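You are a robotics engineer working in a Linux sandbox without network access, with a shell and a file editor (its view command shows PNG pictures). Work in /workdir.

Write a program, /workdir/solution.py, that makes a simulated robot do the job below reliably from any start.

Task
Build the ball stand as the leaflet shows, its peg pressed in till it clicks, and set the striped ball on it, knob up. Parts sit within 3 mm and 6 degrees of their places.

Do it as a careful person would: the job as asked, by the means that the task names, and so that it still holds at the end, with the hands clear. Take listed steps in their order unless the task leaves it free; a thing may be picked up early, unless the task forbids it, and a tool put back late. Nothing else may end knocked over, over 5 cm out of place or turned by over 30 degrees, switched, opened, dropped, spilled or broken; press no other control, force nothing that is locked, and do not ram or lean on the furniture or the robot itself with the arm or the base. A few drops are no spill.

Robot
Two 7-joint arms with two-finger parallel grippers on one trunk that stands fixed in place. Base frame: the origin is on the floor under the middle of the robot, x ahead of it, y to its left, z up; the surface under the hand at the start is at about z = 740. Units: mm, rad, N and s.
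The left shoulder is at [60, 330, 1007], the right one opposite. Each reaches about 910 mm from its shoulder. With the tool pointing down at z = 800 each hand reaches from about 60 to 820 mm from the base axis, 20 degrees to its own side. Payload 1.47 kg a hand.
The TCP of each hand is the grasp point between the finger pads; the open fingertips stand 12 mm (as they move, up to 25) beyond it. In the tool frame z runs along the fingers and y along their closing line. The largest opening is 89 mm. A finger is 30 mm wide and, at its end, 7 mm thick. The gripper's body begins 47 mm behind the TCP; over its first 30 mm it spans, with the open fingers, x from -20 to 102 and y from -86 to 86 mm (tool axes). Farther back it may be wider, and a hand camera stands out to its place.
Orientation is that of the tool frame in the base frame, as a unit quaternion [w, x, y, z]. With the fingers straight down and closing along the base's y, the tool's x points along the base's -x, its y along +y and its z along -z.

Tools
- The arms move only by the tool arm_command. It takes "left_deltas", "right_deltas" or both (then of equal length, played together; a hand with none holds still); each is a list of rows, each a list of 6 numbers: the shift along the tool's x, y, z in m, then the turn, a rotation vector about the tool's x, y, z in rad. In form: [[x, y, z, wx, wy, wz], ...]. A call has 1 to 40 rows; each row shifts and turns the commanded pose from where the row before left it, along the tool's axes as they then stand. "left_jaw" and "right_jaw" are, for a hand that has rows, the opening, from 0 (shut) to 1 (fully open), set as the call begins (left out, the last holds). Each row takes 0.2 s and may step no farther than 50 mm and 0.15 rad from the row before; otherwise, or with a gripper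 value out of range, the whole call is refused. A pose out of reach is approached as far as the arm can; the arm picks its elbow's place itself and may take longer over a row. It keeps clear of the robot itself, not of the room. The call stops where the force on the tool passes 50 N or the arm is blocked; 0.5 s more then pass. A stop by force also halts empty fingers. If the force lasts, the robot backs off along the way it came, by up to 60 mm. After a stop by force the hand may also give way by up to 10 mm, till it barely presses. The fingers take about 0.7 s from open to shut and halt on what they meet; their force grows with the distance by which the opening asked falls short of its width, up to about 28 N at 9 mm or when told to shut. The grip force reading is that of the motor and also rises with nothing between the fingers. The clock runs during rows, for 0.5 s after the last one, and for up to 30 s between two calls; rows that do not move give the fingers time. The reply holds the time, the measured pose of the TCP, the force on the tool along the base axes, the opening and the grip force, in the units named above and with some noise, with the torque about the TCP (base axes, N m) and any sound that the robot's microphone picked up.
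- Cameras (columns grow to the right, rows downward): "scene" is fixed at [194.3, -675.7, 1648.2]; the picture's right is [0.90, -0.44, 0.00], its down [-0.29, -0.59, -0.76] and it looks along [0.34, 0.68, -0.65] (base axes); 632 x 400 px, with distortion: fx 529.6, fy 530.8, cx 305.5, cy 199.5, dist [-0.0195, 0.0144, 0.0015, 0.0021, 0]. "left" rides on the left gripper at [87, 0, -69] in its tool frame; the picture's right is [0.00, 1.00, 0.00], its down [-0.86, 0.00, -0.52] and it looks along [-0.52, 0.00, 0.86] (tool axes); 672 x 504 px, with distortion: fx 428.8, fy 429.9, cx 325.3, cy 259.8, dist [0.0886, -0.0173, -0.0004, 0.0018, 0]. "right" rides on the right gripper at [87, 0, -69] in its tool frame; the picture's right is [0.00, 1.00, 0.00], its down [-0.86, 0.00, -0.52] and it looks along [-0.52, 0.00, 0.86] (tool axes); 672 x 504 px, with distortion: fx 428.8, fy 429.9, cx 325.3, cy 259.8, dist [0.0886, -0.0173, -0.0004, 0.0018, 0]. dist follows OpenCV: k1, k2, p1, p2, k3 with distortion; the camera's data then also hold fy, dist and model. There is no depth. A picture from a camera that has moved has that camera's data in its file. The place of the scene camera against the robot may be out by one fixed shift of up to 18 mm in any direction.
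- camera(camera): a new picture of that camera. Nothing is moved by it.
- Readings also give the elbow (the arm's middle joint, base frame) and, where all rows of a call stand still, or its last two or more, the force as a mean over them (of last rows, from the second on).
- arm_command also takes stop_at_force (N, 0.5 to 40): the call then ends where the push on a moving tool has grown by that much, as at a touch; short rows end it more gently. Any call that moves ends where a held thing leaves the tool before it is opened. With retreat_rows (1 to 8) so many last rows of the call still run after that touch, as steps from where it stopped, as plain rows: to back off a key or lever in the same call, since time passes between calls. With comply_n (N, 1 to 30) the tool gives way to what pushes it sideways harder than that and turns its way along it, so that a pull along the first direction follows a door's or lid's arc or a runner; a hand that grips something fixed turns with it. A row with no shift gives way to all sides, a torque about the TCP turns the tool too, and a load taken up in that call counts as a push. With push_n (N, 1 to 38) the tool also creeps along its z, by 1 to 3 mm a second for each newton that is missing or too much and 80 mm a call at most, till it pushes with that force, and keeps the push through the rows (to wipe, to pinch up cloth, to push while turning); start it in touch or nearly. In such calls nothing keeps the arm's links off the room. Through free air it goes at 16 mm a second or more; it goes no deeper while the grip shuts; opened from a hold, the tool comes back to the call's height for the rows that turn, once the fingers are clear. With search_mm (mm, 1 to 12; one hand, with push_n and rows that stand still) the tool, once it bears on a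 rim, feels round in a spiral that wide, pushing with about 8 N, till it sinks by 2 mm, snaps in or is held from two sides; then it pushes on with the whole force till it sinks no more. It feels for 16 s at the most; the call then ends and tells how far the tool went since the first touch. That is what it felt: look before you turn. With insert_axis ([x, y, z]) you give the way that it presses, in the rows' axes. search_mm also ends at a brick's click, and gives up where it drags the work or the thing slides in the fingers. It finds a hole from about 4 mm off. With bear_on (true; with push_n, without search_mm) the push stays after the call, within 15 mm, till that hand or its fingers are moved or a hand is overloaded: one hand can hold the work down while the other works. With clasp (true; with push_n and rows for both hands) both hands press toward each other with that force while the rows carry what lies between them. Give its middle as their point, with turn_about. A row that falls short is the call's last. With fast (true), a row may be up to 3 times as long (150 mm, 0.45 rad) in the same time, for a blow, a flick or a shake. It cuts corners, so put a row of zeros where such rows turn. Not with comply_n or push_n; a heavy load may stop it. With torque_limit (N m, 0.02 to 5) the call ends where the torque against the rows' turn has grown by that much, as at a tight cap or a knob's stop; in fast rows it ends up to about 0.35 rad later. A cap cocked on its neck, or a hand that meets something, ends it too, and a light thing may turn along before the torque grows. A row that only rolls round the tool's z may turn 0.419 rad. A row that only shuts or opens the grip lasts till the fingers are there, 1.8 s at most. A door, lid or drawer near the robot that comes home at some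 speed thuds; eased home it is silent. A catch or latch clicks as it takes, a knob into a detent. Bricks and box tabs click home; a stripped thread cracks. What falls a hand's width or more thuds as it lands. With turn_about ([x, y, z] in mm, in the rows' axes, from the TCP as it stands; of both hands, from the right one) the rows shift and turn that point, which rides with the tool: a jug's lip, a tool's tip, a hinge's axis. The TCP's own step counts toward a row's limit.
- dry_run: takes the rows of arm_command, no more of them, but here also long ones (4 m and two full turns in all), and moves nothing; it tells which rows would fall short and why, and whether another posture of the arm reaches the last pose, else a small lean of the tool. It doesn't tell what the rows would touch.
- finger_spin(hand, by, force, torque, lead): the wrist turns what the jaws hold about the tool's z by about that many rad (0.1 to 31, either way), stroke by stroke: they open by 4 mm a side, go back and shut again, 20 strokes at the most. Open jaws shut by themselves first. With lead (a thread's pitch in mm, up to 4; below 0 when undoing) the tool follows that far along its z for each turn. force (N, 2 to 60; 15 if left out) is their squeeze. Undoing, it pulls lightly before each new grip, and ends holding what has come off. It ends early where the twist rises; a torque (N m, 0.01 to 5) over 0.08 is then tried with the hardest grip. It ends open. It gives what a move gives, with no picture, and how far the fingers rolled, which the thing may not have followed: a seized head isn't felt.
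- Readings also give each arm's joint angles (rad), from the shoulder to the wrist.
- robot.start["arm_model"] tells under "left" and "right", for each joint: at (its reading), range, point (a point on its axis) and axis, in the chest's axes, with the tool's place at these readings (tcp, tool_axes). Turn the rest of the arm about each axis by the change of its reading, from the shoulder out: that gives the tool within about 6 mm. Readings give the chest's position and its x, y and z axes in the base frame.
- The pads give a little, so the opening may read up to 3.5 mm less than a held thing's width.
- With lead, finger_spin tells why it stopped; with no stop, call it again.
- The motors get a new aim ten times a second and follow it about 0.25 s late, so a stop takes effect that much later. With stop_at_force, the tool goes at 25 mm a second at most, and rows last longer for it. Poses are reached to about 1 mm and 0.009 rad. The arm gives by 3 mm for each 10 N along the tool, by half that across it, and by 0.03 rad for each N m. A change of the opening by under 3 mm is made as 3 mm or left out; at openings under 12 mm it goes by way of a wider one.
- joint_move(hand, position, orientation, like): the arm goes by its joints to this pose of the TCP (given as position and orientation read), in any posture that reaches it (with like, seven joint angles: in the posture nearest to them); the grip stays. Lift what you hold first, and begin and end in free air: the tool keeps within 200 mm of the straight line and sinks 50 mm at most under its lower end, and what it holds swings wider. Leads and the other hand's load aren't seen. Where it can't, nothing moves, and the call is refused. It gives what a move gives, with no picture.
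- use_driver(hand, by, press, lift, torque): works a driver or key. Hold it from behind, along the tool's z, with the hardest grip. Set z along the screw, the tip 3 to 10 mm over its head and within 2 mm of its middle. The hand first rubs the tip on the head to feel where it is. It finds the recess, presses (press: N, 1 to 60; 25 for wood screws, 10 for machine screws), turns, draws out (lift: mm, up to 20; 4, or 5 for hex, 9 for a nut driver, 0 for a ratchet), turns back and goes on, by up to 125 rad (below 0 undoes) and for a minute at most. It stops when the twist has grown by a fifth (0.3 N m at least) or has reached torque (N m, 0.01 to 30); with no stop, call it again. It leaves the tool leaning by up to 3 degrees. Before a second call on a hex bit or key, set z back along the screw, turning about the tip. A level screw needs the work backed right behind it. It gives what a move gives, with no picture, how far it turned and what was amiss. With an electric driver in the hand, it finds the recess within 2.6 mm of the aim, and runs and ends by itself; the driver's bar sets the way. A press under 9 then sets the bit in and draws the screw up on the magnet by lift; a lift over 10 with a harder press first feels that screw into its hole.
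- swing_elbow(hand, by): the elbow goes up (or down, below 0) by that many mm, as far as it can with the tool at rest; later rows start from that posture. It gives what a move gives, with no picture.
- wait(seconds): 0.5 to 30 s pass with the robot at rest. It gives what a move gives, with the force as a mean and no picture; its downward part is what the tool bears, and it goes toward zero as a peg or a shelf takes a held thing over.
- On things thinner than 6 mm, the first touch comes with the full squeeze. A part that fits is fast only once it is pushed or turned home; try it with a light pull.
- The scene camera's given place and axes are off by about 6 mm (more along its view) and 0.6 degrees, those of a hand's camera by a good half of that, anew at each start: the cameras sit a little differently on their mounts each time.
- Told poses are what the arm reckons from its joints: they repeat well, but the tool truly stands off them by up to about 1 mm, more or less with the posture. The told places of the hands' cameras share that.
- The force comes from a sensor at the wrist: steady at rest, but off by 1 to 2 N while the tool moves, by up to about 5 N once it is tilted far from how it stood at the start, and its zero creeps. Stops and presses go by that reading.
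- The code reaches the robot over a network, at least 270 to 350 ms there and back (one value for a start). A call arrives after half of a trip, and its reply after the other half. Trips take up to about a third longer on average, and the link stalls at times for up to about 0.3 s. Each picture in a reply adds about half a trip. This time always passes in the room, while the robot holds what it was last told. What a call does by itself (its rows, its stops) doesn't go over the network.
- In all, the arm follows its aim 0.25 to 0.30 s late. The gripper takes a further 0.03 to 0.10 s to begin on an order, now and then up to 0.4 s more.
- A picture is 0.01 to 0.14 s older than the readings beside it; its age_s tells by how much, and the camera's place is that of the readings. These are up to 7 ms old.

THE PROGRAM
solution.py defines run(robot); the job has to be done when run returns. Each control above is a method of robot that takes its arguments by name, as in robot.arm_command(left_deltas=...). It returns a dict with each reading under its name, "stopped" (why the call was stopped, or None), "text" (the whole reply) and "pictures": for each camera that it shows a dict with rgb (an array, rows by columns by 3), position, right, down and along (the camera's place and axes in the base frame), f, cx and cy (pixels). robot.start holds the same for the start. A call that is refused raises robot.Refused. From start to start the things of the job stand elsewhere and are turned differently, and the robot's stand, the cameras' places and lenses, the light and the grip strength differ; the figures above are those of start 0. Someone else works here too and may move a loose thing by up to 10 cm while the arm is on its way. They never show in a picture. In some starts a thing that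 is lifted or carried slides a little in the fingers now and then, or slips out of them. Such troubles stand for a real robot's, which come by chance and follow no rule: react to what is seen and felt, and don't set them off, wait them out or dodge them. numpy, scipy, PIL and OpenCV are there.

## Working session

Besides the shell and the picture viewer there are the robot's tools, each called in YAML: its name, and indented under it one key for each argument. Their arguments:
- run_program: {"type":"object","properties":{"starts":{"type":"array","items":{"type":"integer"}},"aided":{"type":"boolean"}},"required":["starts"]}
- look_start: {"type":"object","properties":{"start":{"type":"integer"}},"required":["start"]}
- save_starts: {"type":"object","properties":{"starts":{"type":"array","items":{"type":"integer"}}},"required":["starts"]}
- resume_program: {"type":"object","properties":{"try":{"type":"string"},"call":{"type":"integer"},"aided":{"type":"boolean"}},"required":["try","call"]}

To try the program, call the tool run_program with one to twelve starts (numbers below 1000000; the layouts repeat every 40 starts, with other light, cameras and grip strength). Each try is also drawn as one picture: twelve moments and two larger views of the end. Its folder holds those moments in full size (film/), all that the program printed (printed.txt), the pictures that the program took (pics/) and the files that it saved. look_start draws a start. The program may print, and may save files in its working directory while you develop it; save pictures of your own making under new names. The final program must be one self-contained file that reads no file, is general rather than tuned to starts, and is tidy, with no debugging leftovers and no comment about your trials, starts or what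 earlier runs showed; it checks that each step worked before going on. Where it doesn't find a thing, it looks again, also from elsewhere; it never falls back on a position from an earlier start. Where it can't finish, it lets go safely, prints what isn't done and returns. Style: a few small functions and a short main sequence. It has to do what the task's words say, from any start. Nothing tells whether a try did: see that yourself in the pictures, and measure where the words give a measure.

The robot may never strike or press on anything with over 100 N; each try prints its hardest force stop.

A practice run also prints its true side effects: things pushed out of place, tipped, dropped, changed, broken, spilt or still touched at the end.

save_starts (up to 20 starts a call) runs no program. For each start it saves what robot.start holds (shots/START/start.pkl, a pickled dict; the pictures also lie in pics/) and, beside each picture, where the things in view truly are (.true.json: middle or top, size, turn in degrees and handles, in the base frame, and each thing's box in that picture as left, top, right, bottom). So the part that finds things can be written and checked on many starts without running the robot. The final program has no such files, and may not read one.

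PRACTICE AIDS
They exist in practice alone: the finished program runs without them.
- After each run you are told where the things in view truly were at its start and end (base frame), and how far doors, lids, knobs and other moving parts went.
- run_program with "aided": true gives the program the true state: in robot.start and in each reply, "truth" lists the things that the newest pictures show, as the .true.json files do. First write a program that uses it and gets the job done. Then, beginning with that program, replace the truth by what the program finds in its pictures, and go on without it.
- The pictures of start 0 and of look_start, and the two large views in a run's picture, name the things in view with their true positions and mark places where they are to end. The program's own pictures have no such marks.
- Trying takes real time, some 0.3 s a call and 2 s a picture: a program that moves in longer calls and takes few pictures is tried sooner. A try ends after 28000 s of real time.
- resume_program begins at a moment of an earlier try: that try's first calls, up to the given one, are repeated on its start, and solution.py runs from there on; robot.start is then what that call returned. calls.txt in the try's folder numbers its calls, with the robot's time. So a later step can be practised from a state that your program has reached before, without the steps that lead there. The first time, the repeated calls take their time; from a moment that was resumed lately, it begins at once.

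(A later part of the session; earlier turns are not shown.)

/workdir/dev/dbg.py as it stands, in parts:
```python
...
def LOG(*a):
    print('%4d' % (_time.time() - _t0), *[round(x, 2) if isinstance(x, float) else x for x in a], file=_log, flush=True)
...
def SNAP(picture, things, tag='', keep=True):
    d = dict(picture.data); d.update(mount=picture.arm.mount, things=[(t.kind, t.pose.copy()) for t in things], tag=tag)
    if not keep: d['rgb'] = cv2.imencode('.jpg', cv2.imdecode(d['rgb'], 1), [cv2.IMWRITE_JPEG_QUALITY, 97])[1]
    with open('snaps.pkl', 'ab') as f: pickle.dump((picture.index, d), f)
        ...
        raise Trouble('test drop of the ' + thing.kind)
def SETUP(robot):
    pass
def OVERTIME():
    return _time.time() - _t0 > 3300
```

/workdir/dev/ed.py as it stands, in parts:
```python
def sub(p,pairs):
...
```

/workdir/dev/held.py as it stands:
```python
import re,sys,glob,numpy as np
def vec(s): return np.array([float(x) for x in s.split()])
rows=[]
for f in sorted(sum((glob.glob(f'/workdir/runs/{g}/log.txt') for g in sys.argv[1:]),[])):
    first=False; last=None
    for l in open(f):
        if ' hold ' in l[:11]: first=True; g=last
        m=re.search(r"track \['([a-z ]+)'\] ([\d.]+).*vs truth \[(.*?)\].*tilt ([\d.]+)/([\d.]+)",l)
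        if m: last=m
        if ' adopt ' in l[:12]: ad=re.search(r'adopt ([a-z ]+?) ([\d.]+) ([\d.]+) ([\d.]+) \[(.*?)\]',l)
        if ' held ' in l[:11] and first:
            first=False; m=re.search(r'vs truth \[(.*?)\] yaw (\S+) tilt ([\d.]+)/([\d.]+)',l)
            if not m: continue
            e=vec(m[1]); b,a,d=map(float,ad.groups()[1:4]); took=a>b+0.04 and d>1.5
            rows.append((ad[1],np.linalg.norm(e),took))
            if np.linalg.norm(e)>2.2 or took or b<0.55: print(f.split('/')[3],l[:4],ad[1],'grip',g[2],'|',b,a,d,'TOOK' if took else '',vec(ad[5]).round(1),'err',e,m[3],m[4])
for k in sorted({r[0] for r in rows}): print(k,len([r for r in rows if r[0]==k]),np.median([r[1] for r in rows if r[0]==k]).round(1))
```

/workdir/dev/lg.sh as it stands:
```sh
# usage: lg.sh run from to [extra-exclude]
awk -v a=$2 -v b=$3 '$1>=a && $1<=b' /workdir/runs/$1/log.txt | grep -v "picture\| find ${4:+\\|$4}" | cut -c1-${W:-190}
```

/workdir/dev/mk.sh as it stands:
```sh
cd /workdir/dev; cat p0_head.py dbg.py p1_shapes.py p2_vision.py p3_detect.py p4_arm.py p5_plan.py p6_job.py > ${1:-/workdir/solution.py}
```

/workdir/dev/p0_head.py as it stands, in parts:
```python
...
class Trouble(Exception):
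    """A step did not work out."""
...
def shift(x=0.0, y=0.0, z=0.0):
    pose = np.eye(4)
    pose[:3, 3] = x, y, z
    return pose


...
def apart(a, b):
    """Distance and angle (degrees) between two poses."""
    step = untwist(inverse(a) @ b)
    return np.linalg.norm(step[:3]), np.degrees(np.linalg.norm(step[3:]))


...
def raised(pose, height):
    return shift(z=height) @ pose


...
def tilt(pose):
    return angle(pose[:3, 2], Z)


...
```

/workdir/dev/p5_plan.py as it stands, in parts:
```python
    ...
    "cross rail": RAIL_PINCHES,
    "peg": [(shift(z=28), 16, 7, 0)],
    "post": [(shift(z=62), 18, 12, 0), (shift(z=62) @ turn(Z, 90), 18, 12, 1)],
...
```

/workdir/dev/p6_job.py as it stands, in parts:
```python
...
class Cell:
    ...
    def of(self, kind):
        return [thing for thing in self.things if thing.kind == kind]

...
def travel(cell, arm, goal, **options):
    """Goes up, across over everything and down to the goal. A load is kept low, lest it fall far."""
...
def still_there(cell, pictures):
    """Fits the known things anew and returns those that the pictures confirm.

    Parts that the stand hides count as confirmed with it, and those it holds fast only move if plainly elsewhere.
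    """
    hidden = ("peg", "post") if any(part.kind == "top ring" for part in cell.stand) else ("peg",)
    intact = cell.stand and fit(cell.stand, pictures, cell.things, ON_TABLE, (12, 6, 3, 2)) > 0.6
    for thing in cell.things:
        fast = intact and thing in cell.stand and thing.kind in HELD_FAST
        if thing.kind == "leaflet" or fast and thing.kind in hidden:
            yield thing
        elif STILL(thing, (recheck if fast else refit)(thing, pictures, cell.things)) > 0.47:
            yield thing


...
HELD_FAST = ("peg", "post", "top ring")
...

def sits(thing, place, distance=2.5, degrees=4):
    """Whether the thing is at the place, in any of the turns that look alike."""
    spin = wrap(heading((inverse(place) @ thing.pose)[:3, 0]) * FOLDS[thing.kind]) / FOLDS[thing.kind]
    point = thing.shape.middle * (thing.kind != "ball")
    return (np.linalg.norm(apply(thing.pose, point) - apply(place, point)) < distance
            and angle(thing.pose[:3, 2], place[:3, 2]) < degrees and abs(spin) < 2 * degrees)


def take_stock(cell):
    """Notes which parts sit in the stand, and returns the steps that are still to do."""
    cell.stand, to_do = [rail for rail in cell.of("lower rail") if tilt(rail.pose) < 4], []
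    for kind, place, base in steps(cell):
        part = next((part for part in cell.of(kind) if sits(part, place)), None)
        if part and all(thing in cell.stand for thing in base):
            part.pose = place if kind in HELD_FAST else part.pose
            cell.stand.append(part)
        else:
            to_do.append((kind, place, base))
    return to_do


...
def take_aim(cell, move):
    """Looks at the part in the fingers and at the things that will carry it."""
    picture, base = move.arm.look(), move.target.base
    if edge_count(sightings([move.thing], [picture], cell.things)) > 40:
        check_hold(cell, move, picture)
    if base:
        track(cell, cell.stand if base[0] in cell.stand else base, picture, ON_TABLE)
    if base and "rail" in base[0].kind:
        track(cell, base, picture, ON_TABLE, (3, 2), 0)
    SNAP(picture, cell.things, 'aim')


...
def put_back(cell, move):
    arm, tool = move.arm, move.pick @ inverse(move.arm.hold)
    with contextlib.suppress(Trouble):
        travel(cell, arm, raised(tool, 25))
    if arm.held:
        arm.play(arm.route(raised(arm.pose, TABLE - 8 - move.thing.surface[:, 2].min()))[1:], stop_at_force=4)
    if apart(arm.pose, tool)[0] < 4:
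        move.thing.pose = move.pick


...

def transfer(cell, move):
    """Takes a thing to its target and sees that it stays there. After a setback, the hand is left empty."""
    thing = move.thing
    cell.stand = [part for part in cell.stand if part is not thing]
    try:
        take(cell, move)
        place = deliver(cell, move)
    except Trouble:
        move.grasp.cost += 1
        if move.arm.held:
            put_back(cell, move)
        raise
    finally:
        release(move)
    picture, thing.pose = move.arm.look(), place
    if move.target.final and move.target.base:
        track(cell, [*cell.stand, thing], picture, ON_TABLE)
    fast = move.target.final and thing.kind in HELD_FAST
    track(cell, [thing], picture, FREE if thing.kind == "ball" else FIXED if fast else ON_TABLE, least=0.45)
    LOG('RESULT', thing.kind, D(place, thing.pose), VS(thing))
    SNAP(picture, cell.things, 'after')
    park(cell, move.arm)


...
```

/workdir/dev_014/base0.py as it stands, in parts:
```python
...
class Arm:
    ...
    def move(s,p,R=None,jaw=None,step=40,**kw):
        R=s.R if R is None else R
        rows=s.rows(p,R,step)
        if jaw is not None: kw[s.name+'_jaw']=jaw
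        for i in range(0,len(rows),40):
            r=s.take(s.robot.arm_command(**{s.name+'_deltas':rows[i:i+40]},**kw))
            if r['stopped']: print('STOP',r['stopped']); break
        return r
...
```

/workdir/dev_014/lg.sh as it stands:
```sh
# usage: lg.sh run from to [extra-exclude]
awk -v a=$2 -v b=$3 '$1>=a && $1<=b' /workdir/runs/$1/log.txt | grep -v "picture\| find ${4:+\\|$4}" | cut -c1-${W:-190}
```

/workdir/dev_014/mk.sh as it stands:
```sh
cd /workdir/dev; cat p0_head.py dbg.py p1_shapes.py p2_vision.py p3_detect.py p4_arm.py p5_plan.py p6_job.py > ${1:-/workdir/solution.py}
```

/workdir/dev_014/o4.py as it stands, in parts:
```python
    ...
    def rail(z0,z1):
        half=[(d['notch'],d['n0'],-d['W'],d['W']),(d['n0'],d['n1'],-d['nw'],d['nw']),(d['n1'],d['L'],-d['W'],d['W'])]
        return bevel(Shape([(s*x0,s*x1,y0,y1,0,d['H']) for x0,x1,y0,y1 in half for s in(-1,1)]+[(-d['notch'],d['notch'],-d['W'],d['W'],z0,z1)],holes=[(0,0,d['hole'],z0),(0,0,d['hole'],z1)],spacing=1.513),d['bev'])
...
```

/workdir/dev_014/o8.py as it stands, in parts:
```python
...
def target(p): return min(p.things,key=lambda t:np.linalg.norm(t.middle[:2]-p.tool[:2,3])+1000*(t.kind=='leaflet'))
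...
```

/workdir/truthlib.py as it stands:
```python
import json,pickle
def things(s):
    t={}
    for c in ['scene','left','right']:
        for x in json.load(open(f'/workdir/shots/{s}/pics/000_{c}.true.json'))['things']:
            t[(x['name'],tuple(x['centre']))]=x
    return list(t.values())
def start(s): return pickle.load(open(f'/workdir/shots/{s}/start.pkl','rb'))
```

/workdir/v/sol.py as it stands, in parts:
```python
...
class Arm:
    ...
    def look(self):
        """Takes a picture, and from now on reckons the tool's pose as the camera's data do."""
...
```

```bash
cd /workdir; grep 'TROUBLE\|MOVE\|THING post\|dry' runs/016_start49/log.txt | cut -c1-170
```

```text
 364 THING post [727.64 284.16 740.  ] yaw 3.4 tilt 0.0 new | vs truth [-0.4 -0.8  0. ] yaw -0.6 tilt 0.0/0.0
 364 THING post [613.47 236.19 740.01] yaw -103.2 tilt 0.0 new | vs truth [-0.5 -0.8  0. ] yaw -0.2 tilt 0.0/0.0
 364 THING post [661.85 103.08 740.01] yaw -17.2 tilt 0.0 new | vs truth [-0.2 -0.9  0. ] yaw -0.2 tilt 0.0/0.0
 364 THING post [494.43 274.35 740.01] yaw -80.8 tilt 0.0 new | vs truth [-0.6 -0.7  0. ] yaw 0.2 tilt 0.0/0.0
 380 MOVE lower rail left final cost 0.0 [502.  23. 740.] tilt 0 lean 0 -> [430.  10. 740.] tilt 0 lean 0
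 400 TROUBLE the lower rail is not where it should be
 520 THING post [727.62 284.47 740.  ] yaw 3.1 tilt 0.0  | vs truth [-0.4 -0.5 -0. ] yaw -0.9 tilt 0.0/0.0
 520 THING post [613.37 236.04 740.01] yaw -102.5 tilt 0.0  | vs truth [-0.6 -1.   0. ] yaw 0.5 tilt 0.0/0.0
 520 THING post [661.7  103.08 740.01] yaw -16.6 tilt 0.0  | vs truth [-0.3 -0.9  0. ] yaw 0.4 tilt 0.0/0.0
 520 THING post [494.35 274.66 740.  ] yaw -80.1 tilt 0.0  | vs truth [-0.6 -0.3  0. ] yaw 0.9 tilt 0.0/0.0
 520 MOVE lower rail left final cost 0.0 [475. 110. 740.] tilt 0 lean 0 -> [430.  10. 740.] tilt 0 lean 0
 579 MOVE cross rail left final cost 2.6 [550. 204. 740.] tilt 0 lean 0 -> [430.  10. 740.] tilt 0 lean 0
 632 MOVE peg right stop cost 2.2 [599.  -1. 748.] tilt 90 lean 0 -> [570.  -7. 748.] tilt 90 lean 0
 676 MOVE peg left final cost 15.9 [567.  -7. 748.] tilt 90 lean 50 -> [431.   9. 754.] tilt 0 lean 40
 700 TROUBLE the peg slipped out of the fingers
 801 THING post [727.56 284.26 740.  ] yaw 3.4 tilt 0.0  | vs truth [-0.4 -0.7 -0. ] yaw -0.6 tilt 0.0/0.0
 801 THING post [613.39 236.06 740.01] yaw -102.2 tilt 0.0  | vs truth [-0.6 -0.9  0. ] yaw 0.8 tilt 0.0/0.0
 801 THING post [661.74 103.03 740.02] yaw -16.8 tilt 0.0  | vs truth [-0.3 -1.   0. ] yaw 0.2 tilt 0.0/0.0
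 801 THING post [494.41 274.54 740.01] yaw -80.2 tilt 0.0  | vs truth [-0.6 -0.5  0. ] yaw 0.8 tilt 0.0/0.0
 809 MOVE peg left stop cost 3.9 [508.  10. 748.] tilt 90 lean 0 -> [570.  -7. 748.] tilt 90 lean 0
 866 MOVE peg left final cost 15.9 [570.  -9. 748.] tilt 90 lean 50 -> [430.   8. 754.] tilt 0 lean 40
 934 MOVE post left final cost 0.5 [728. 284. 740.] tilt 0 lean 10 -> [469.  48. 740.] tilt 0 lean 10
 979 MOVE post left final cost 0.0 [613. 236. 740.] tilt 0 lean 0 -> [395. -28. 740.] tilt 0 lean 0
1022 MOVE post left final cost 0.5 [662. 103. 740.] tilt 0 lean 0 -> [394.  47. 740.] tilt 0 lean 0
1063 MOVE post left final cost 0.0 [494. 275. 740.] tilt 0 lean 0 -> [472. -28. 740.] tilt 0 lean 0
1083 TROUBLE the post slipped out of the fingers
1185 THING post [469.77  48.85 739.99] yaw 46.4 tilt 0.0  | vs truth [-0.2 -1.1 -0. ] yaw 0.4 tilt 0.0/0.0
1185 THING post [395.26 -29.32 740.  ] yaw 46.4 tilt 0.0  | vs truth [ 0.3 -1.3 -0. ] yaw 0.4 tilt 0.0/0.0
1185 THING post [393.39  47.23 740.  ] yaw 135.9 tilt 0.0  | vs truth [ 0.4 -0.8 -0. ] yaw -0.1 tilt 0.0/0.0
1185 THING post [481.62 192.06 749.01] yaw -66.1 tilt 90.0 new | vs truth [-0.8 -1.   0. ] yaw -0.1 tilt 90.0/90.0
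1186 MOVE post right stop cost 15.1 [482. 192. 749.] tilt 90 lean 50 -> [ 430. -160.  740.] tilt 0 lean 40
1244 MOVE post left final cost 0.0 [ 430. -160.  740.] tilt 0 lean 0 -> [471. -28. 740.] tilt 0 lean 0
1295 MOVE top ring right final cost 2.9 [733. -14. 740.] tilt 0 lean 0 -> [434.  10. 814.] tilt 0 lean 0
1340 MOVE ball right final cost 21.9 [ 651. -181.  789.] tilt 112 lean 62 -> [434.  10. 856.] tilt 0 lean 50
1453 THING post [470.65  48.85 739.99] yaw 45.8 tilt 0.0  | vs truth [-0.3 -0.1 -0. ] yaw -0.2 tilt 0.0/0.0
1453 THING post [395.4  -28.62 740.  ] yaw 45.8 tilt 0.0  | vs truth [-0.6 -0.6  0. ] yaw -0.2 tilt 0.0/0.0
1453 THING post [395.45  48.03 740.  ] yaw 135.0 tilt 0.0  | vs truth [1.5 0.  0. ] yaw -0.0 tilt 0.0/0.0
1453 THING post [471.77 -28.39 739.98] yaw 135.0 tilt 0.0  | vs truth [-0.2 -0.4 -0. ] yaw -0.0 tilt 0.0/0.0
1453 MOVE ball right stop cost 0.0 [433.  10. 857.] tilt 3 lean 3 -> [ 625. -266.  796.] tilt 0 lean 0
1496 MOVE top ring left stop cost 0.0 [433.  10. 814.] tilt 0 lean 0 -> [ 410. -220.  740.] tilt 0 lean 0
1529 TROUBLE no grasp brings the post to its place as things lie
1602 THING post [471.08  48.56 739.99] yaw 45.9 tilt 0.0  | vs truth [ 0.1 -0.4 -0. ] yaw -0.1 tilt 0.0/0.0
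1602 THING post [395.9  -28.97 740.01] yaw 45.9 tilt 0.0  | vs truth [-0.1 -1.   0. ] yaw -0.1 tilt 0.0/0.0
1602 THING post [394.35  47.09 740.  ] yaw 136.7 tilt 0.0  | vs truth [-0.6 -0.9  0. ] yaw 1.7 tilt 0.0/0.0
1602 THING post [472.07 -28.48 739.99] yaw 136.6 tilt 0.0  | vs truth [ 0.1 -0.5 -0. ] yaw 1.6 tilt 0.0/0.0
1603 MOVE top ring left final cost 0.0 [ 410. -221.  740.] tilt 0 lean 0 -> [433.   9. 814.] tilt 0 lean 0
1652 MOVE ball right final cost 0.0 [ 625. -266.  796.] tilt 1 lean 1 -> [435.   9. 856.] tilt 0 lean 0
1779 THING post [471.38  48.38 739.99] yaw 46.3 tilt 0.0  | vs truth [ 0.4 -0.6 -0. ] yaw 0.3 tilt 0.0/0.0
1779 THING post [396.78 -29.71 740.01] yaw 46.3 tilt 0.0  | vs truth [ 0.8 -0.7  0. ] yaw 0.3 tilt 0.0/0.0
1779 THING post [395.05  46.27 740.02] yaw 136.1 tilt 0.0  | vs truth [ 0.1 -1.7  0. ] yaw 1.1 tilt 0.0/0.0
1779 THING post [472.84 -28.64 739.97] yaw 136.1 tilt 0.0  | vs truth [ 0.9 -0.6 -0. ] yaw 0.1 tilt 0.0/0.0
```

```bash
cd /workdir; for s in 42 58 53 56 49 40; do echo == $s; grep 'SEAT\|PRESS' runs/016_start$s/log.txt | awk '{ $1=""; sub(/\[.*/,""); printf "%s;", $0}'; echo; done; python dev/held.py 'runs/016_*' | tail -40
```

```text
== 42
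 SEAT lower rail 0 -0.38 ; SEAT cross rail 0 -0.63 ; SEAT peg 0 -1.19 ; PRESS 0.12; SEAT post 0 0.15 ; SEAT post 0 0.26 ; SEAT post 0 0.02 ; SEAT post 0 0.2 ; SEAT ball 0 -0.41 ; SEAT top ring 0 0.57 ; SEAT ball 0 0.69 ;
== 58
 SEAT lower rail 0 -0.27 ; SEAT cross rail 0 0.28 ; SEAT peg 0 1.17 ; PRESS 0.82; SEAT post 0 21.45 ; SEAT post 1 -0.25 ; SEAT post 0 0.07 ; SEAT post 0 -0.16 ; SEAT post 0 -0.03 ; SEAT top ring 0 -0.32 ; SEAT ball 0 1.3 ;
== 53
 SEAT lower rail 0 0.26 ; SEAT cross rail 0 0.18 ; SEAT peg 0 -0.78 ; PRESS -0.96; SEAT post 0 -0.08 ; SEAT post 0 -0.02 ; SEAT post 0 0.88 ; SEAT post 0 0.33 ; SEAT top ring 0 0.52 ; SEAT ball 0 -2.91 ; SEAT ball 0 0.76 ;
== 56
 SEAT lower rail 0 1.42 ; SEAT cross rail 0 0.65 ; SEAT peg 0 -1.22 ; PRESS -0.01; SEAT post 0 0.38 ; SEAT post 0 20.95 ; SEAT post 1 0.23 ; SEAT post 0 -0.04 ; SEAT post 0 -0.27 ;
== 49
 SEAT lower rail 0 -0.22 ; SEAT cross rail 0 0.23 ; SEAT peg 0 -0.49 ; SEAT peg 0 -0.8 ; SEAT peg 0 -0.73 ; PRESS -0.9; SEAT post 0 -0.26 ; SEAT post 0 0.3 ; SEAT post 0 0.76 ; SEAT post 0 1.0 ; SEAT post 0 0.39 ; SEAT top ring 0 0.45 ; SEAT ball 0 1.24 ; SEAT ball 0 0.48 ; SEAT top ring 0 -0.23 ; SEAT top ring 0 0.29 ; SEAT ball 0 1.24 ;
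== 40
 SEAT lower rail 0 0.37 ; SEAT cross rail 0 -0.38 ; SEAT peg 0 7.19 ; SEAT peg 1 7.36 ; SEAT peg 2 -0.99 ; PRESS -0.31; SEAT post 0 0.09 ; SEAT post 0 0.53 ; SEAT post 0 -0.21 ; SEAT post 0 0.39 ; SEAT post 0 0.42 ; SEAT top ring 0 0.28 ; SEAT ball 0 1.33 ;
```

```bash
cd /workdir; sh dev/lg.sh 016_start49 1440 1455 call; sh dev/lg.sh 016_start49 1595 1604 call; sh dev/lg.sh 016_start49 1770 1780 call
```

```text
1447 still ball 0.77 | vs truth [ 1.1 -0.5  0.9] yaw 34.0 tilt 3.1/3.0
1448 adopt top ring 0.89 0.91 1.23 [ 0.04 -0.12  0.41 -0.56 -0.18  0.46]
1448 still top ring 0.89 | vs truth [ 0.3 -1.  -0. ] yaw -0.6 tilt 0.0/0.0
1450 adopt cross rail 0.85 0.85 1.62 [ 0.23 -0.47  0.48 -0.6  -0.62 -0.22]
1450 still cross rail 0.85 | vs truth [-0.3 -1.2 -0. ] yaw 0.4 tilt 0.0/0.0
1450 adopt block 0.94 0.94 0.12 [-0.   -0.04  0.07 -0.1  -0.    0.01]
1450 still block 0.94 | vs truth [-0.2 -1.2  0. ] yaw 0.1 tilt 0.0/0.0
1451 adopt cork ring 0.92 0.92 0.4 [-0.08  0.02  0.24  0.02  0.23  0.  ]
1451 still cork ring 0.92 | vs truth [-0.2 -1.2  0. ] yaw -2.7 tilt 0.0/0.0
1453 adopt lower rail 0.8 0.79 2.95 [-0.13 -0.    1.36  0.66  1.07  0.18]
1453 still lower rail 0.8 | vs truth [-0.7 -0.1 -0. ] yaw -0.3 tilt 0.0/0.0
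1453 THING leaflet [786.94 300.56 740.  ] yaw 5.4 tilt 27.0  | vs truth [-28.5   5.9  -0.9] yaw 0.4 tilt 27.0/0.0
1453 THING ball [433.17   9.87 856.89] yaw 0.0 tilt 3.1  | vs truth [ 1.1 -0.5  0.9] yaw 34.0 tilt 3.1/3.0
1453 THING top ring [433.33   9.97 813.99] yaw -44.6 tilt 0.0  | vs truth [ 0.3 -1.  -0. ] yaw -0.6 tilt 0.0/0.0
1453 THING cross rail [432.7    8.79 739.99] yaw 136.4 tilt 0.0  | vs truth [-0.3 -1.2 -0. ] yaw 0.4 tilt 0.0/0.0
1453 THING block [ 574.84 -106.15  740.01] yaw 0.1 tilt 0.0  | vs truth [-0.2 -1.2  0. ] yaw 0.1 tilt 0.0/0.0
1453 THING cork ring [ 624.82 -266.22  740.02] yaw -2.7 tilt 0.0  | vs truth [-0.2 -1.2  0. ] yaw -2.7 tilt 0.0/0.0
1453 THING post [470.65  48.85 739.99] yaw 45.8 tilt 0.0  | vs truth [-0.3 -0.1 -0. ] yaw -0.2 tilt 0.0/0.0
1453 THING post [395.4  -28.62 740.  ] yaw 45.8 tilt 0.0  | vs truth [-0.6 -0.6  0. ] yaw -0.2 tilt 0.0/0.0
1453 THING post [395.45  48.03 740.  ] yaw 135.0 tilt 0.0  | vs truth [1.5 0.  0. ] yaw -0.0 tilt 0.0/0.0
1453 THING lower rail [433.35   9.94 740.  ] yaw 45.7 tilt 0.0  | vs truth [-0.7 -0.1 -0. ] yaw -0.3 tilt 0.0/0.0
1453 THING peg [433.61   9.82 744.99] yaw 135.0 tilt 0.0  | vs truth [ 0.6 -0.2  0.1] yaw -8.0 tilt 0.0/0.0
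1453 THING post [471.77 -28.39 739.98] yaw 135.0 tilt 0.0  | vs truth [-0.2 -0.4 -0. ] yaw -0.0 tilt 0.0/0.0
1453 MOVE ball right stop cost 0.0 [433.  10. 857.] tilt 3 lean 3 -> [ 625. -266.  796.] tilt 0 lean 0
1596 adopt cross rail 0.87 0.87 1.74 [ 0.15 -0.27  0.83 -0.61 -0.57 -0.08]
1596 still cross rail 0.87 | vs truth [ 0.2 -0.8 -0. ] yaw -0.3 tilt 0.0/0.0
1597 adopt block 0.94 0.95 0.49 [-0.03 -0.12  0.31 -0.29 -0.07 -0.04]
1597 still block 0.94 | vs truth [-0.  -1.1  0. ] yaw 0.0 tilt 0.0/0.0
1598 adopt cork ring 0.76 0.78 1.04 [-0.2   0.24  0.79  0.14 -0.28 -0.  ]
1598 still cork ring 0.76 | vs truth [ 0.1 -1.4  0. ] yaw -2.7 tilt 0.0/0.0
1598 adopt post 0.79 0.79 0.52 [-0.44  0.15  0.07  0.17  0.19 -0.24]
1598 still post 0.79 | vs truth [ 0.1 -0.4 -0. ] yaw -0.1 tilt 0.0/0.0
1599 adopt post 0.78 0.8 2.6 [ 0.53 -0.21  2.51  0.15 -0.21  0.76]
1599 still post 0.78 | vs truth [-0.1 -1.   0. ] yaw -0.1 tilt 0.0/0.0
1600 adopt post 0.69 0.68 1.43 [ 0.3   0.16  1.26  0.29 -0.49 -0.51]
1600 still post 0.69 | vs truth [-0.6 -0.9  0. ] yaw 1.6 tilt 0.0/0.0
1601 adopt lower rail 0.85 0.86 3.01 [-0.07  0.01  1.42  0.73  1.06  0.11]
1601 still lower rail 0.85 | vs truth [-0.7 -0.3 -0. ] yaw -0.1 tilt 0.0/0.0
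1602 adopt post 0.75 0.76 0.98 [ 0.5  -0.08  0.3   0.02 -0.55 -1.97]
1602 still post 0.75 | vs truth [ 0.1 -0.5 -0. ] yaw 1.6 tilt 0.0/0.0
1602 adopt post 0.69 0.6 18.1 [ 0.05  0.05  0.   -0.   -0.   90.33]
1602 THING leaflet [786.94 300.56 740.  ] yaw 5.4 tilt 27.0  | vs truth [-28.5   5.9  -0.9] yaw 0.4 tilt 27.0/0.0
1602 THING ball [ 625.06 -266.22  795.54] yaw 0.0 tilt 0.8  | vs truth [ 0.6 -1.1 -0.5] yaw -39.0 tilt 0.8/1.0
1602 THING top ring [ 409.54 -220.51  740.  ] yaw -0.2 tilt 0.0  | vs truth [-0.5 -0.5 -0. ] yaw -0.2 tilt 0.0/0.0
1602 THING cross rail [433.19   9.2  740.  ] yaw 135.7 tilt 0.0  | vs truth [ 0.2 -0.8 -0. ] yaw -0.3 tilt 0.0/0.0
1602 THING block [ 574.96 -106.15  740.01] yaw 0.0 tilt 0.0  | vs truth [-0.  -1.1  0. ] yaw 0.0 tilt 0.0/0.0
1602 THING cork ring [ 625.12 -266.41  740.02] yaw -2.7 tilt 0.0  | vs truth [ 0.1 -1.4  0. ] yaw -2.7 tilt 0.0/0.0
1602 THING post [471.08  48.56 739.99] yaw 45.9 tilt 0.0  | vs truth [ 0.1 -0.4 -0. ] yaw -0.1 tilt 0.0/0.0
1602 THING post [395.9  -28.97 740.01] yaw 45.9 tilt 0.0  | vs truth [-0.1 -1.   0. ] yaw -0.1 tilt 0.0/0.0
1602 THING post [394.35  47.09 740.  ] yaw 136.7 tilt 0.0  | vs truth [-0.6 -0.9  0. ] yaw 1.7 tilt 0.0/0.0
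1602 THING lower rail [433.32   9.72 740.  ] yaw 45.9 tilt 0.0  | vs truth [-0.7 -0.3 -0. ] yaw -0.1 tilt 0.0/0.0
1602 THING peg [432.85   8.64 745.  ] yaw 136.6 tilt 0.0  | vs truth [-0.2 -1.4  0.1] yaw -6.4 tilt 0.0/0.0
1602 THING post [472.07 -28.48 739.99] yaw 136.6 tilt 0.0  | vs truth [ 0.1 -0.5 -0. ] yaw 1.6 tilt 0.0/0.0
1603 MOVE top ring left final cost 0.0 [ 410. -221.  740.] tilt 0 lean 0 -> [433.   9. 814.] tilt 0 lean 0
1773 still ball 0.75 | vs truth [-0.  -0.5  1. ] yaw -9.0 tilt 0.4/1.0
1774 adopt top ring 0.83 0.88 1.3 [ 0.47  0.2   0.43 -0.63 -0.33 -0.18]
1774 still top ring 0.83 | vs truth [ 0.1 -0.9  0. ] yaw 0.2 tilt 0.0/0.0
1776 adopt cross rail 0.83 0.83 0.97 [ 0.13 -0.34  0.34 -1.21 -0.21 -0.11]
1776 still cross rail 0.83 | vs truth [-1.  -1.6 -0. ] yaw 0.4 tilt 0.0/0.0
1776 adopt block 0.94 0.95 0.33 [-0.03 -0.07  0.2  -0.2   0.05 -0.01]
1776 still block 0.94 | vs truth [-0.1 -1.2  0. ] yaw 0.0 tilt 0.0/0.0
1777 adopt cork ring 0.92 0.92 0.44 [-0.11  0.02  0.27  0.01  0.26  0.  ]
1777 still cork ring 0.92 | vs truth [-0.1 -1.3  0. ] yaw -2.7 tilt 0.0/0.0
1779 adopt lower rail 0.8 0.81 2.84 [-0.06 -0.17  1.41  0.43  0.96  0.21]
1779 still lower rail 0.8 | vs truth [-0.6 -0.2  0. ] yaw -0.3 tilt 0.0/0.0
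1779 THING leaflet [786.94 300.56 740.  ] yaw 5.4 tilt 27.0  | vs truth [-28.5   5.9  -0.9] yaw 0.4 tilt 27.0/0.0
1779 THING ball [434.53   8.95 857.04] yaw 135.0 tilt 0.4  | vs truth [-0.  -0.5  1. ] yaw -9.0 tilt 0.4/1.0
1779 THING top ring [434.05   9.06 814.  ] yaw -43.8 tilt 0.0  | vs truth [ 0.1 -0.9  0. ] yaw 0.2 tilt 0.0/0.0
1779 THING cross rail [433.01   8.45 740.  ] yaw 136.4 tilt 0.0  | vs truth [-1.  -1.6 -0. ] yaw 0.4 tilt 0.0/0.0
1779 THING block [ 574.88 -106.24  740.02] yaw 0.0 tilt 0.0  | vs truth [-0.1 -1.2  0. ] yaw 0.0 tilt 0.0/0.0
1779 THING cork ring [ 624.89 -266.26  740.02] yaw -2.7 tilt 0.0  | vs truth [-0.1 -1.3  0. ] yaw -2.7 tilt 0.0/0.0
1779 THING post [471.38  48.38 739.99] yaw 46.3 tilt 0.0  | vs truth [ 0.4 -0.6 -0. ] yaw 0.3 tilt 0.0/0.0
1779 THING post [396.78 -29.71 740.01] yaw 46.3 tilt 0.0  | vs truth [ 0.8 -0.7  0. ] yaw 0.3 tilt 0.0/0.0
1779 THING post [395.05  46.27 740.02] yaw 136.1 tilt 0.0  | vs truth [ 0.1 -1.7  0. ] yaw 1.1 tilt 0.0/0.0
1779 THING lower rail [433.35   9.81 740.  ] yaw 45.7 tilt 0.0  | vs truth [-0.6 -0.2  0. ] yaw -0.3 tilt 0.0/0.0
1779 THING peg [433.95   8.81 745.  ] yaw 136.1 tilt 0.0  | vs truth [-0.  -1.2  0.1] yaw -6.9 tilt 0.0/0.0
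1779 THING post [472.84 -28.64 739.97] yaw 136.1 tilt 0.0  | vs truth [ 0.9 -0.6 -0. ] yaw 0.1 tilt 0.0/0.0
```

```bash
cd /workdir; sh dev/lg.sh 016_start49 1040 1063 call;  sh dev/lg.sh 016_start49 1170 1186 call; sh dev/lg.sh 016_start49 1255 1400 'call\|adopt'; cat dev/held.py
```

```text
1041 adopt post 0.55 0.65 1.63 [ 1.5   0.29 -0.3   0.28 -1.36 -0.  ]
1041 track ['post'] 0.65 [ 0.    0.01 -0.    0.03 -0.    0.01] | vs truth [ 0.5 -1.   2.3] yaw 0.2 tilt 1.3/0.0
1041 held 0.65 | vs truth [ 0.5 -1.   2.3] yaw 0.2 tilt 1.3/0.0
1042 track ['lower rail', 'cross rail', 'peg', 'post', 'post'] 0.78 [ 0.18  0.38 -0.   -0.   -0.    0.23] | vs truth [ 0.1 -1.2 -0. ] yaw 0.3 tilt 0.0/0.0
1042 track ['cross rail'] 0.97 [ 0.02  0.09  0.    0.   -0.   -0.23] | vs truth [-0.2 -0.3 -0. ] yaw -0.2 tilt 0.0/0.0
1046 adopt post 0.65 0.83 2.7 [-1.27  0.04 -2.15  0.03  1.42  0.02]
1046 track ['post'] 0.83 [ 0.   -0.   -0.    0.   -0.    0.03] | vs truth [ 0.7 -0.3  0.4] yaw -0.2 tilt 1.4/2.0
1046 held 0.83 | vs truth [ 0.7 -0.3  0.4] yaw -0.2 tilt 1.4/2.0
1046 track ['lower rail', 'cross rail', 'peg', 'post', 'post'] 0.73 [ 0.16 -0.21  0.   -0.   -0.    0.01] | vs truth [ 0.3 -1.2 -0. ] yaw 0.3 tilt 0.0/0.0
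1046 track ['cross rail'] 0.96 [ 0.06 -0.01  0.    0.   -0.    0.03] | vs truth [-0.  -0.3 -0. ] yaw -0.1 tilt 0.0/0.0
1054 SEAT post 0 0.76 [ 0.11  0.62 -0.76  0.21 -0.28 -0.02]
1059 track ['lower rail', 'cross rail', 'peg', 'post', 'post', 'post'] 0.8 [-0.17 -0.07 -0.   -0.   -0.   -0.1 ] | vs truth [ 0.2 -1.4 -0. ] yaw 0.2 tilt 0.0/0.0
1059 track ['post'] 0.82 [-0.   -0.01  0.    0.   -0.   -0.  ] | vs truth [ 1.3 -0.8 -0. ] yaw -0.2 tilt 0.0/0.0
1059 RESULT post [ 0.07 -0.08 -0.    0.   -0.   -0.1 ] | vs truth [ 1.3 -0.8 -0. ] yaw -0.2 tilt 0.0/0.0
1063 MOVE post left final cost 0.0 [494. 275. 740.] tilt 0 lean 0 -> [472. -28. 740.] tilt 0 lean 0
1182 adopt post 0.85 0.73 18.05 [ 0.05  0.   -0.05 -0.04 -0.04 90.01]
1183 adopt post 0.85 0.71 94.33 [  0.04   0.    74.01 180.01  -0.    -0.03]
1183 adopt post 0.85 0.67 94.3 [   0.13    0.     74.04  127.22 -127.22   -0.14]
1185 adopt post 0.86 0.86 0.59 [-0.    0.25 -0.04 -0.18  0.08 -0.48]
1185 still post 0.86 | vs truth [-0.8 -1.   0. ] yaw -0.1 tilt 90.0/90.0
1185 THING leaflet [786.94 300.56 740.  ] yaw 5.4 tilt 27.0  | vs truth [-28.5   5.9  -0.9] yaw 0.4 tilt 27.0/0.0
1185 THING ball [ 650.69 -180.92  788.66] yaw -17.5 tilt 111.6  | vs truth [ 0.4 -0.6  0.5] yaw 15.5 tilt 111.6/111.0
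1185 THING top ring [733.06 -14.46 739.95] yaw 75.9 tilt 0.0  | vs truth [ 0.1 -0.5 -0. ] yaw -0.1 tilt 0.0/0.0
1185 THING cross rail [432.33   9.43 739.99] yaw 135.9 tilt 0.0  | vs truth [-0.7 -0.6 -0. ] yaw -0.1 tilt 0.0/0.0
1185 THING block [ 575.01 -106.11  740.01] yaw -0.0 tilt 0.0  | vs truth [ 0.  -1.1  0. ] yaw -0.0 tilt 0.0/0.0
1185 THING cork ring [ 625.01 -266.33  740.01] yaw -2.7 tilt 0.0  | vs truth [ 0.  -1.3  0. ] yaw -2.7 tilt 0.0/0.0
1185 THING post [469.77  48.85 739.99] yaw 46.4 tilt 0.0  | vs truth [-0.2 -1.1 -0. ] yaw 0.4 tilt 0.0/0.0
1185 THING post [395.26 -29.32 740.  ] yaw 46.4 tilt 0.0  | vs truth [ 0.3 -1.3 -0. ] yaw 0.4 tilt 0.0/0.0
1185 THING post [393.39  47.23 740.  ] yaw 135.9 tilt 0.0  | vs truth [ 0.4 -0.8 -0. ] yaw -0.1 tilt 0.0/0.0
1185 THING lower rail [432.56   9.99 739.99] yaw 46.1 tilt 0.0  | vs truth [-0.4 -1.  -0. ] yaw 0.1 tilt 0.0/0.0
1185 THING peg [432.2    9.68 744.99] yaw 135.9 tilt 0.0  | vs truth [-0.8 -1.3  0.1] yaw -7.1 tilt 0.0/0.0
1185 THING post [481.62 192.06 749.01] yaw -66.1 tilt 90.0 new | vs truth [-0.8 -1.   0. ] yaw -0.1 tilt 90.0/90.0
1186 MOVE post right stop cost 15.1 [482. 192. 749.] tilt 90 lean 50 -> [ 430. -160.  740.] tilt 0 lean 40
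1257 track ['post'] 0.88 [-0.04  0.17 -0.   -0.    0.    0.15] | vs truth [ 1.1 -0.6 -0. ] yaw 0.1 tilt 0.0/0.0
1260 track ['post'] 0.85 [-0.09  0.04 -0.   -0.    0.   -0.  ] | vs truth [ 1.1 -0.5 -0. ] yaw 0.2 tilt 0.1/0.0
1260 track ['post'] 0.86 [ 0.   -0.11 -0.   -0.16  0.    0.03] | vs truth [ 1.1 -0.5 -0. ] yaw 0.2 tilt 0.1/0.0
1260 hold [-0.19 -0.14 -0.18 -0.16  0.01 -0.03]
1267 track ['post'] 0.75 [ 0.    0.04 -0.    0.03  0.   -0.  ] | vs truth [ 0.9 -0.5 -0.1] yaw 0.1 tilt 0.1/0.0
1267 held 0.75 | vs truth [ 0.9 -0.5 -0.1] yaw 0.1 tilt 0.1/0.0
1268 track ['lower rail', 'cross rail', 'peg', 'post', 'post', 'post'] 0.83 [ 0.64 -0.1  -0.    0.    0.    0.  ] | vs truth [ 0.1 -0.6 -0. ] yaw 0.1 tilt 0.0/0.0
1268 track ['cross rail'] 0.96 [-0.3  -0.14  0.    0.   -0.   -0.11] | vs truth [ 0.2 -0.3 -0. ] yaw -0.2 tilt 0.0/0.0
1273 track ['post'] 0.73 [ 0.   -0.02 -0.   -0.01  0.   -0.  ] | vs truth [ 0.4 -0.1  0.7] yaw -0.4 tilt 0.4/1.0
1273 held 0.72 | vs truth [ 0.4 -0.1  0.7] yaw -0.4 tilt 0.4/1.0
1273 track ['lower rail', 'cross rail', 'peg', 'post', 'post', 'post'] 0.83 [ 0.07  0.4  -0.    0.    0.    0.03] | vs truth [-0.2 -0.3 -0. ] yaw 0.2 tilt 0.0/0.0
1273 track ['cross rail'] 0.95 [-0.1  -0.62  0.   -0.   -0.   -0.5 ] | vs truth [ 0.4  0.4 -0. ] yaw -0.7 tilt 0.0/0.0
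1284 SEAT post 0 0.39 [ 0.96  0.09 -0.39 -0.    0.47  0.24]
1288 track ['lower rail', 'cross rail', 'peg', 'post', 'post', 'post', 'post'] 0.83 [ 0.33 -1.41  0.    0.    0.   -0.37] | vs truth [ 0.1 -0.  -0. ] yaw -0.2 tilt 0.0/0.0
1288 track ['post'] 0.84 [-0.  0.  0. -0. -0. -0.] | vs truth [ 0.8 -0.6 -0. ] yaw -0.1 tilt 0.0/0.0
1288 RESULT post [ 1.41 -0.    0.   -0.    0.   -0.37] | vs truth [ 0.8 -0.6 -0. ] yaw -0.1 tilt 0.0/0.0
1295 MOVE top ring right final cost 2.9 [733. -14. 740.] tilt 0 lean 0 -> [434.  10. 814.] tilt 0 lean 0
1300 track ['top ring'] 0.92 [ 0.2  -0.65  0.    0.    0.   -0.07] | vs truth [ 0.7 -0.4 -0. ] yaw -0.1 tilt 0.0/0.0
1303 track ['top ring'] 0.9 [-0.03 -0.01  0.   -0.   -0.   -0.03] | vs truth [ 0.7 -0.5 -0. ] yaw -0.2 tilt 0.0/0.0
1307 track ['top ring'] 0.79 [ 0.25 -0.26  0.   -0.   -0.   -0.06] | vs truth [ 1.1 -0.3 -0. ] yaw -0.2 tilt 0.0/0.0
1311 track ['top ring'] 0.71 [ 0.4   0.24  0.   -0.   -0.    0.23] | vs truth [ 1.  -0.7 -0.2] yaw 0.1 tilt 0.2/0.0
1311 track ['top ring'] 0.79 [-0.14  0.06  0.27 -0.22 -0.22 -0.07] | vs truth [ 0.8 -0.9  0.1] yaw 0.0 tilt 0.1/0.0
1311 hold [-0.03  0.17  0.29  0.32  0.11 -0.16]
1317 track ['top ring'] 0.8 [-0.02  0.03 -0.01  0.01  0.01  0.01] | vs truth [ 1.  -0.7  0.3] yaw -0.6 tilt 0.2/0.0
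1317 held 0.79 | vs truth [ 1.  -0.7  0.3] yaw -0.6 tilt 0.2/0.0
1318 track ['lower rail', 'cross rail', 'peg', 'post', 'post', 'post', 'post'] 0.61 [-0.34  0.49  0.   -0.   -0.    0.46] | vs truth [-0.5  0.1 -0. ] yaw 0.3 tilt 0.0/0.0
1323 track ['top ring'] 0.77 [-0.  0.  0. -0. -0.  0.] | vs truth [ 0.3 -0.8  0.9] yaw -0.1 tilt 0.2/0.0
1323 held 0.77 | vs truth [ 0.3 -0.8  0.9] yaw -0.1 tilt 0.2/0.0
1324 track ['lower rail', 'cross rail', 'peg', 'post', 'post', 'post', 'post'] 0.61 [-0.33  0.2   0.   -0.   -0.    0.04] | vs truth [-0.9 -0.  -0. ] yaw 0.3 tilt 0.0/0.0
1331 SEAT top ring 0 0.45 [ 0.6  -0.03 -0.45  0.14  0.06  0.12]
1335 track ['lower rail', 'cross rail', 'peg', 'post', 'post', 'post', 'post', 'top ring'] 0.8 [ 0.7  -0.34  0.    0.    0.    0.15] | vs truth [-0.1  0.2 -0. ] yaw 0.5 tilt 0.0/0.0
1335 track ['top ring'] 0.92 [-0.   -0.01  0.   -0.    0.    0.  ] | vs truth [ 0.2  0.1 -0. ] yaw 0.0 tilt 0.0/0.0
1335 RESULT top ring [-0.33 -0.72  0.    0.    0.    0.15] | vs truth [ 0.2  0.1 -0. ] yaw 0.0 tilt 0.0/0.0
1340 MOVE ball right final cost 21.9 [ 651. -181.  789.] tilt 112 lean 62 -> [434.  10. 856.] tilt 0 lean 50
1345 track ['ball'] 0.67 [-0.07  0.34  0.82  0.09 -3.05 -0.  ] | vs truth [-0.3 -1.3  0.6] yaw 1.9 tilt 108.6/111.0
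1348 track ['ball'] 0.59 [ 0.13  0.09  0.22 -0.04 -1.54 -0.  ] | vs truth [-0.4 -1.6  0.8] yaw 1.7 tilt 107.1/111.0
1351 track ['ball'] 0.6 [ 0.02 -0.22 -0.36 -0.26  0.54 -0.  ] | vs truth [-0.3 -1.2  0.7] yaw 1.8 tilt 107.6/111.0
1354 track ['ball'] 0.73 [ 0.41 -0.43 -1.31 -2.53 -0.95 -0.  ] | vs truth [ 0.6 -1.7 -0. ] yaw 3.1 tilt 106.6/110.0
1354 track ['ball'] 0.79 [ 0.    0.01  0.    0.01 -0.    0.  ] | vs truth [ 0.6 -1.7 -0. ] yaw 3.1 tilt 106.6/110.0
1354 hold [ 1.03  2.71  0.56  1.61  0.02 -1.95]
1364 track ['ball'] 0.8 [ 0.   -0.01 -0.    0.01 -0.    0.  ] | vs truth [ 0.7 -0.6  0.8] yaw -10.8 tilt 3.5/3.0
1364 held 0.81 | vs truth [ 0.7 -0.6  0.8] yaw -10.8 tilt 3.5/3.0
1368 track ['ball'] 0.79 [-0.    0.03  0.    0.04  0.    0.  ] | vs truth [ 0.8 -0.5  0.3] yaw -10.7 tilt 0.5/3.0
1368 held 0.79 | vs truth [ 0.8 -0.5  0.3] yaw -10.7 tilt 0.5/3.0
1368 track ['lower rail', 'cross rail', 'peg', 'post', 'post', 'post', 'post', 'top ring'] 0.82 [ 0.47 -0.34 -0.   -0.    0.   -0.2 ] | vs truth [ 0.4  0.3 -0. ] yaw 0.3 tilt 0.0/0.0
1375 SEAT ball 0 1.24 [-0.71  0.2  -1.04 -0.41 -0.09  0.16]
1380 track ['lower rail', 'cross rail', 'peg', 'post', 'post', 'post', 'post', 'top ring', 'ball'] 0.61 [-0.13  0.91  0.   -0.   -0.   -0.02] | vs truth [-0.3  0.9 -0. ] yaw 0.2 tilt 0.0/0.0
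1380 track ['ball'] 0.76 [-0.42  0.06  1.12  2.35 -0.82 -0.  ] | vs truth [1.3 0.1 0.9] yaw -11.2 tilt 2.5/3.0
1380 RESULT ball [ 0.48  0.21  1.12  2.35 -0.82 -0.02] | vs truth [1.3 0.1 0.9] yaw -11.2 tilt 2.5/3.0
import re,sys,glob,numpy as np
def vec(s): return np.array([float(x) for x in s.split()])
rows=[]
for f in sorted(sum((glob.glob(f'/workdir/runs/{g}/log.txt') for g in sys.argv[1:]),[])):
    first=False; last=None
    for l in open(f):
        if ' hold ' in l[:11]: first=True; g=last
        m=re.search(r"track \['([a-z ]+)'\] ([\d.]+).*vs truth \[(.*?)\].*tilt ([\d.]+)/([\d.]+)",l)
        if m: last=m
        if ' adopt ' in l[:12]: ad=re.search(r'adopt ([a-z ]+?) ([\d.]+) ([\d.]+) ([\d.]+) \[(.*?)\]',l)
        if ' held ' in l[:11] and first:
            first=False; m=re.search(r'vs truth \[(.*?)\] yaw (\S+) tilt ([\d.]+)/([\d.]+)',l)
            if not m: continue
            e=vec(m[1]); b,a,d=map(float,ad.groups()[1:4]); took=a>b+0.04 and d>1.5
            rows.append((ad[1],np.linalg.norm(e),took))
            if np.linalg.norm(e)>2.2 or took or b<0.55: print(f.split('/')[3],l[:4],ad[1],'grip',g[2],'|',b,a,d,'TOOK' if took else '',vec(ad[5]).round(1),'err',e,m[3],m[4])
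for k in sorted({r[0] for r in rows}): print(k,len([r for r in rows if r[0]==k]),np.median([r[1] for r in rows if r[0]==k]).round(1))
```

```bash
cd /workdir/dev; cat ed.py sim.py; history | tail -5
```

```text
def sub(p,pairs):
    p='/workdir/dev/'+p; s=open(p).read()
    for pair in pairs:
        if len(pair)==3:
            a,z,b=pair; assert s.count(a)==1,(p,a,s.count(a)); i=s.index(a); j=s.index(z,i+1) if z else len(s); s=s[:i]+b+s[j:]
        else:
            a,b=pair; assert s.count(a)==1,(p,a,s.count(a)); s=s.replace(a,b)
    open(p,'w').write(s)
# planning only, on the true layouts
import sys,os,pickle,glob,time
os.chdir('/workdir/v'); os.system('sh /workdir/dev/mk.sh /workdir/v/sol.py'); exec(compile(open('/workdir/v/sol.py').read(),'/workdir/v/sol.py','exec'))
sys.path.insert(0,'/workdir'); import truthlib
def layout(s):
    out=[]; T=truthlib.things(s)
    for t in T:
        k=KIND.get(t['name'])
        if k is None or any(o.kind==k and np.linalg.norm(o.c-t['centre'])<3 for o in out): continue
        th=Thing(k,on_table(*t['centre'][:2],t['yaw'])@RESTS[k][0]); th.c=np.array(t['centre'])
        if k=='leaflet':
            if abs(t['centre'][1])>450: continue
            th.pose=on_table(*t['centre'][:2],t['yaw']+90)@shift(-96)@RESTS[k][0]
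        if k=='ball':
            if '-b' in sys.argv: print(s,t)
            th.pose=shift(*t['centre'])@turn(Z,BALLYAW.get(s,t['yaw']))@turn(Y,t['tilt'])@shift(z=-13)
        out.append(th)
    return out
BALLYAW={13:-74,14:-112,31:-135,33:-100,9:-115,34:-55,35:-170}
class R:
    Refused=KeyError
    def __init__(s,n): s.start=truthlib.start(n)
Arm.reaches=lambda *a:True
def transfer(cell,m):
    a,b=m.pick@m.grasp.pose,m.place@m.grasp.pose
    m.thing.pose=m.place
    out.append('%s%s%s%.0f'%({'lower rail':'L','cross rail':'C','peg':'g','post':'p','top ring':'R','ball':'B'}[m.thing.kind],m.arm.name[0],'' if m.target.final else '~',COST[0])+('(%d>%d)'%(round(tilt(m.pick)),round(tilt(m.place))) if m.thing.kind=='ball' else ''))
def build(cell):
    for _ in range(25):
        to_do=take_stock(cell)
        if not to_do: return
        work_on(cell,*to_do[0])
def press_peg(cell,peg,cross): peg.pose=raised(cross.pose,5)
def travel(*a,**k): pass
Arm.go=Arm.play=Arm.look=SNAP=lambda *a,**k:None
if __name__=='__main__':
  for s in [int(a) for a in sys.argv[1:] if a[0]!='-']:
    t0=time.time(); cell=Cell(R(s)); cell.things=layout(s); out=[]; miss=missing(cell.things)
    if any(k in PINCHES for k in miss): print(s,'no truth for',miss); continue
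    try:
        exec(os.environ.get('EDIT','')); build(cell); r='ok' if not take_stock(cell) else 'LOOP'
    except Trouble as e: r='FAIL %s'%e
    print(s,r,miss or '','%.0fs'%(time.time()-t0),cell.of('lower rail')[0].pose[:2,3].round(),' '.join(out),flush=True)
```

```bash
cd /workdir/dev; python - <<'E'
from ed import sub
sub('p5_plan.py',[('''    "peg": [(shift(z=28), 16, 7, 0)],''','''    "peg": [(shift(z=28), 16, 7, 0), (shift(z=9), 6.9, 6, 12)],''')])
sub('p6_job.py',[
('''    Parts that the stand hides count as confirmed with it, and those it holds fast only move if plainly elsewhere.''',
 '''    The stand is fitted as one body. Parts that it hides count as confirmed with it, and the others only move on
    their own if they are plainly elsewhere.'''),
('''        fast = intact and thing in cell.stand and thing.kind in HELD_FAST
''','''        fast = intact and thing in cell.stand and thing.kind != "ball"
'''),
('''    cell.stand, to_do = [rail for rail in cell.of("lower rail") if tilt(rail.pose) < 4], []
''','''    seated, to_do = cell.stand, []
    cell.stand = [rail for rail in cell.of("lower rail") if tilt(rail.pose) < 4]
'''),
('''if sits(part, place)), None)''','''if sits(part, place, 4 if part in seated else 2.5)), None)'''),
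('''def sits(thing, place, distance=2.5, degrees=4):''','''def sits(thing, place, distance, degrees=4):'''),
('''    picture, base = move.arm.look(), move.target.base
''','''    if abs(move.arm.opening - move.grasp.width) > 3.5:
        raise Trouble(f"the {move.thing.kind} has slid in the fingers")
    picture, base = move.arm.look(), move.target.base
'''),
('''        travel(cell, arm, raised(tool, 25))
''','''        travel(cell, arm, raised(tool, 45))
'''),
('''    if apart(arm.pose, tool)[0] < 4:
        move.thing.pose = move.pick
''',''),
('''    transfer(cell, move)
    if move.thing.kind != kind''','''    try:
        transfer(cell, move)
    except Trouble:
        cell.things.remove(move.thing)  # it has to be found anew
        raise
    if move.thing.kind != kind'''),
])
E
EDIT="p=cell.of('peg')[0]; p.pose=on_table(*p.middle[:2],0)@RESTS['peg'][1]" python sim.py 20 18 0 5
```

```text
20 ok ['leaflet'] 19s [380. -70.] Ll0 Cl2 gl~26 gl16 pl0 pl0 pl0 pl0 Rr2 Br0(0>0)
18 ok ['leaflet'] 8s [400.  30.] Ll0 Cl3 gr~28 gr18 pl0 pl0 pl1 pl0 Rr0 Br13(0>0)
0 ok ['leaflet', 'block'] 12s [440. -70.] Ll1 Cr2 gr~28 gl16 pl0 pl0 pl0 pl0 Rr1 Br0(0>0)
5 ok ['leaflet'] 5s [ 390. -220.] Ll0 Cl2 gr~26 gr17 pl0 pl1 pl0 pl1 Rr3 Br0(0>0)
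```

```bash
cd /workdir/dev; python - <<'E'
from ed import sub
sub('dbg.py',[('''def SETUP(robot):
    pass
''','''FAKES = []
def FAKE(move):
    if move.target.final and move.thing.kind in FAKES:
        FAKES.remove(move.thing.kind); raise Trouble('test: forget the ' + move.thing.kind)
def SETUP(robot):
    import os
    LOG('cwd', os.getcwd())
    rail = [t for t in robot.start.get('truth', []) if t['name'] == 'lower rail']
    LOG(rail)
    if rail and np.linalg.norm(np.array(rail[0]['centre'][:2]) - TESTAT) < 3: FAKES.extend(['cross rail', 'peg', 'post', 'top ring', 'ball'])
TESTAT = [0, 0]
''')])
sub('p6_job.py',[('''    SNAP(picture, cell.things, 'after')
''','''    SNAP(picture, cell.things, 'after')
    FAKE(move)
''')])
E
cd ..; python - <<'E'
import truthlib
for s in (5,36,14,35,27,38):
    print(s,[t['centre'] for t in truthlib.things(s) if t['name']=='lower rail'][:1])
E
```

```text
5 [[549.0, 93.0, 752.0]]
36 [[444.0, 46.0, 752.0]]
14 [[543.0, 99.0, 752.0]]
35 [[533.0, 55.0, 752.0]]
27 [[694.0, 115.0, 752.0]]
38 [[594.0, 45.0, 752.0]]
```

```bash
cd /workdir/dev; sed -i 's/^TESTAT = .*/TESTAT = [549, 93]/' dbg.py; sh mk.sh
```

```text
(no output)
```

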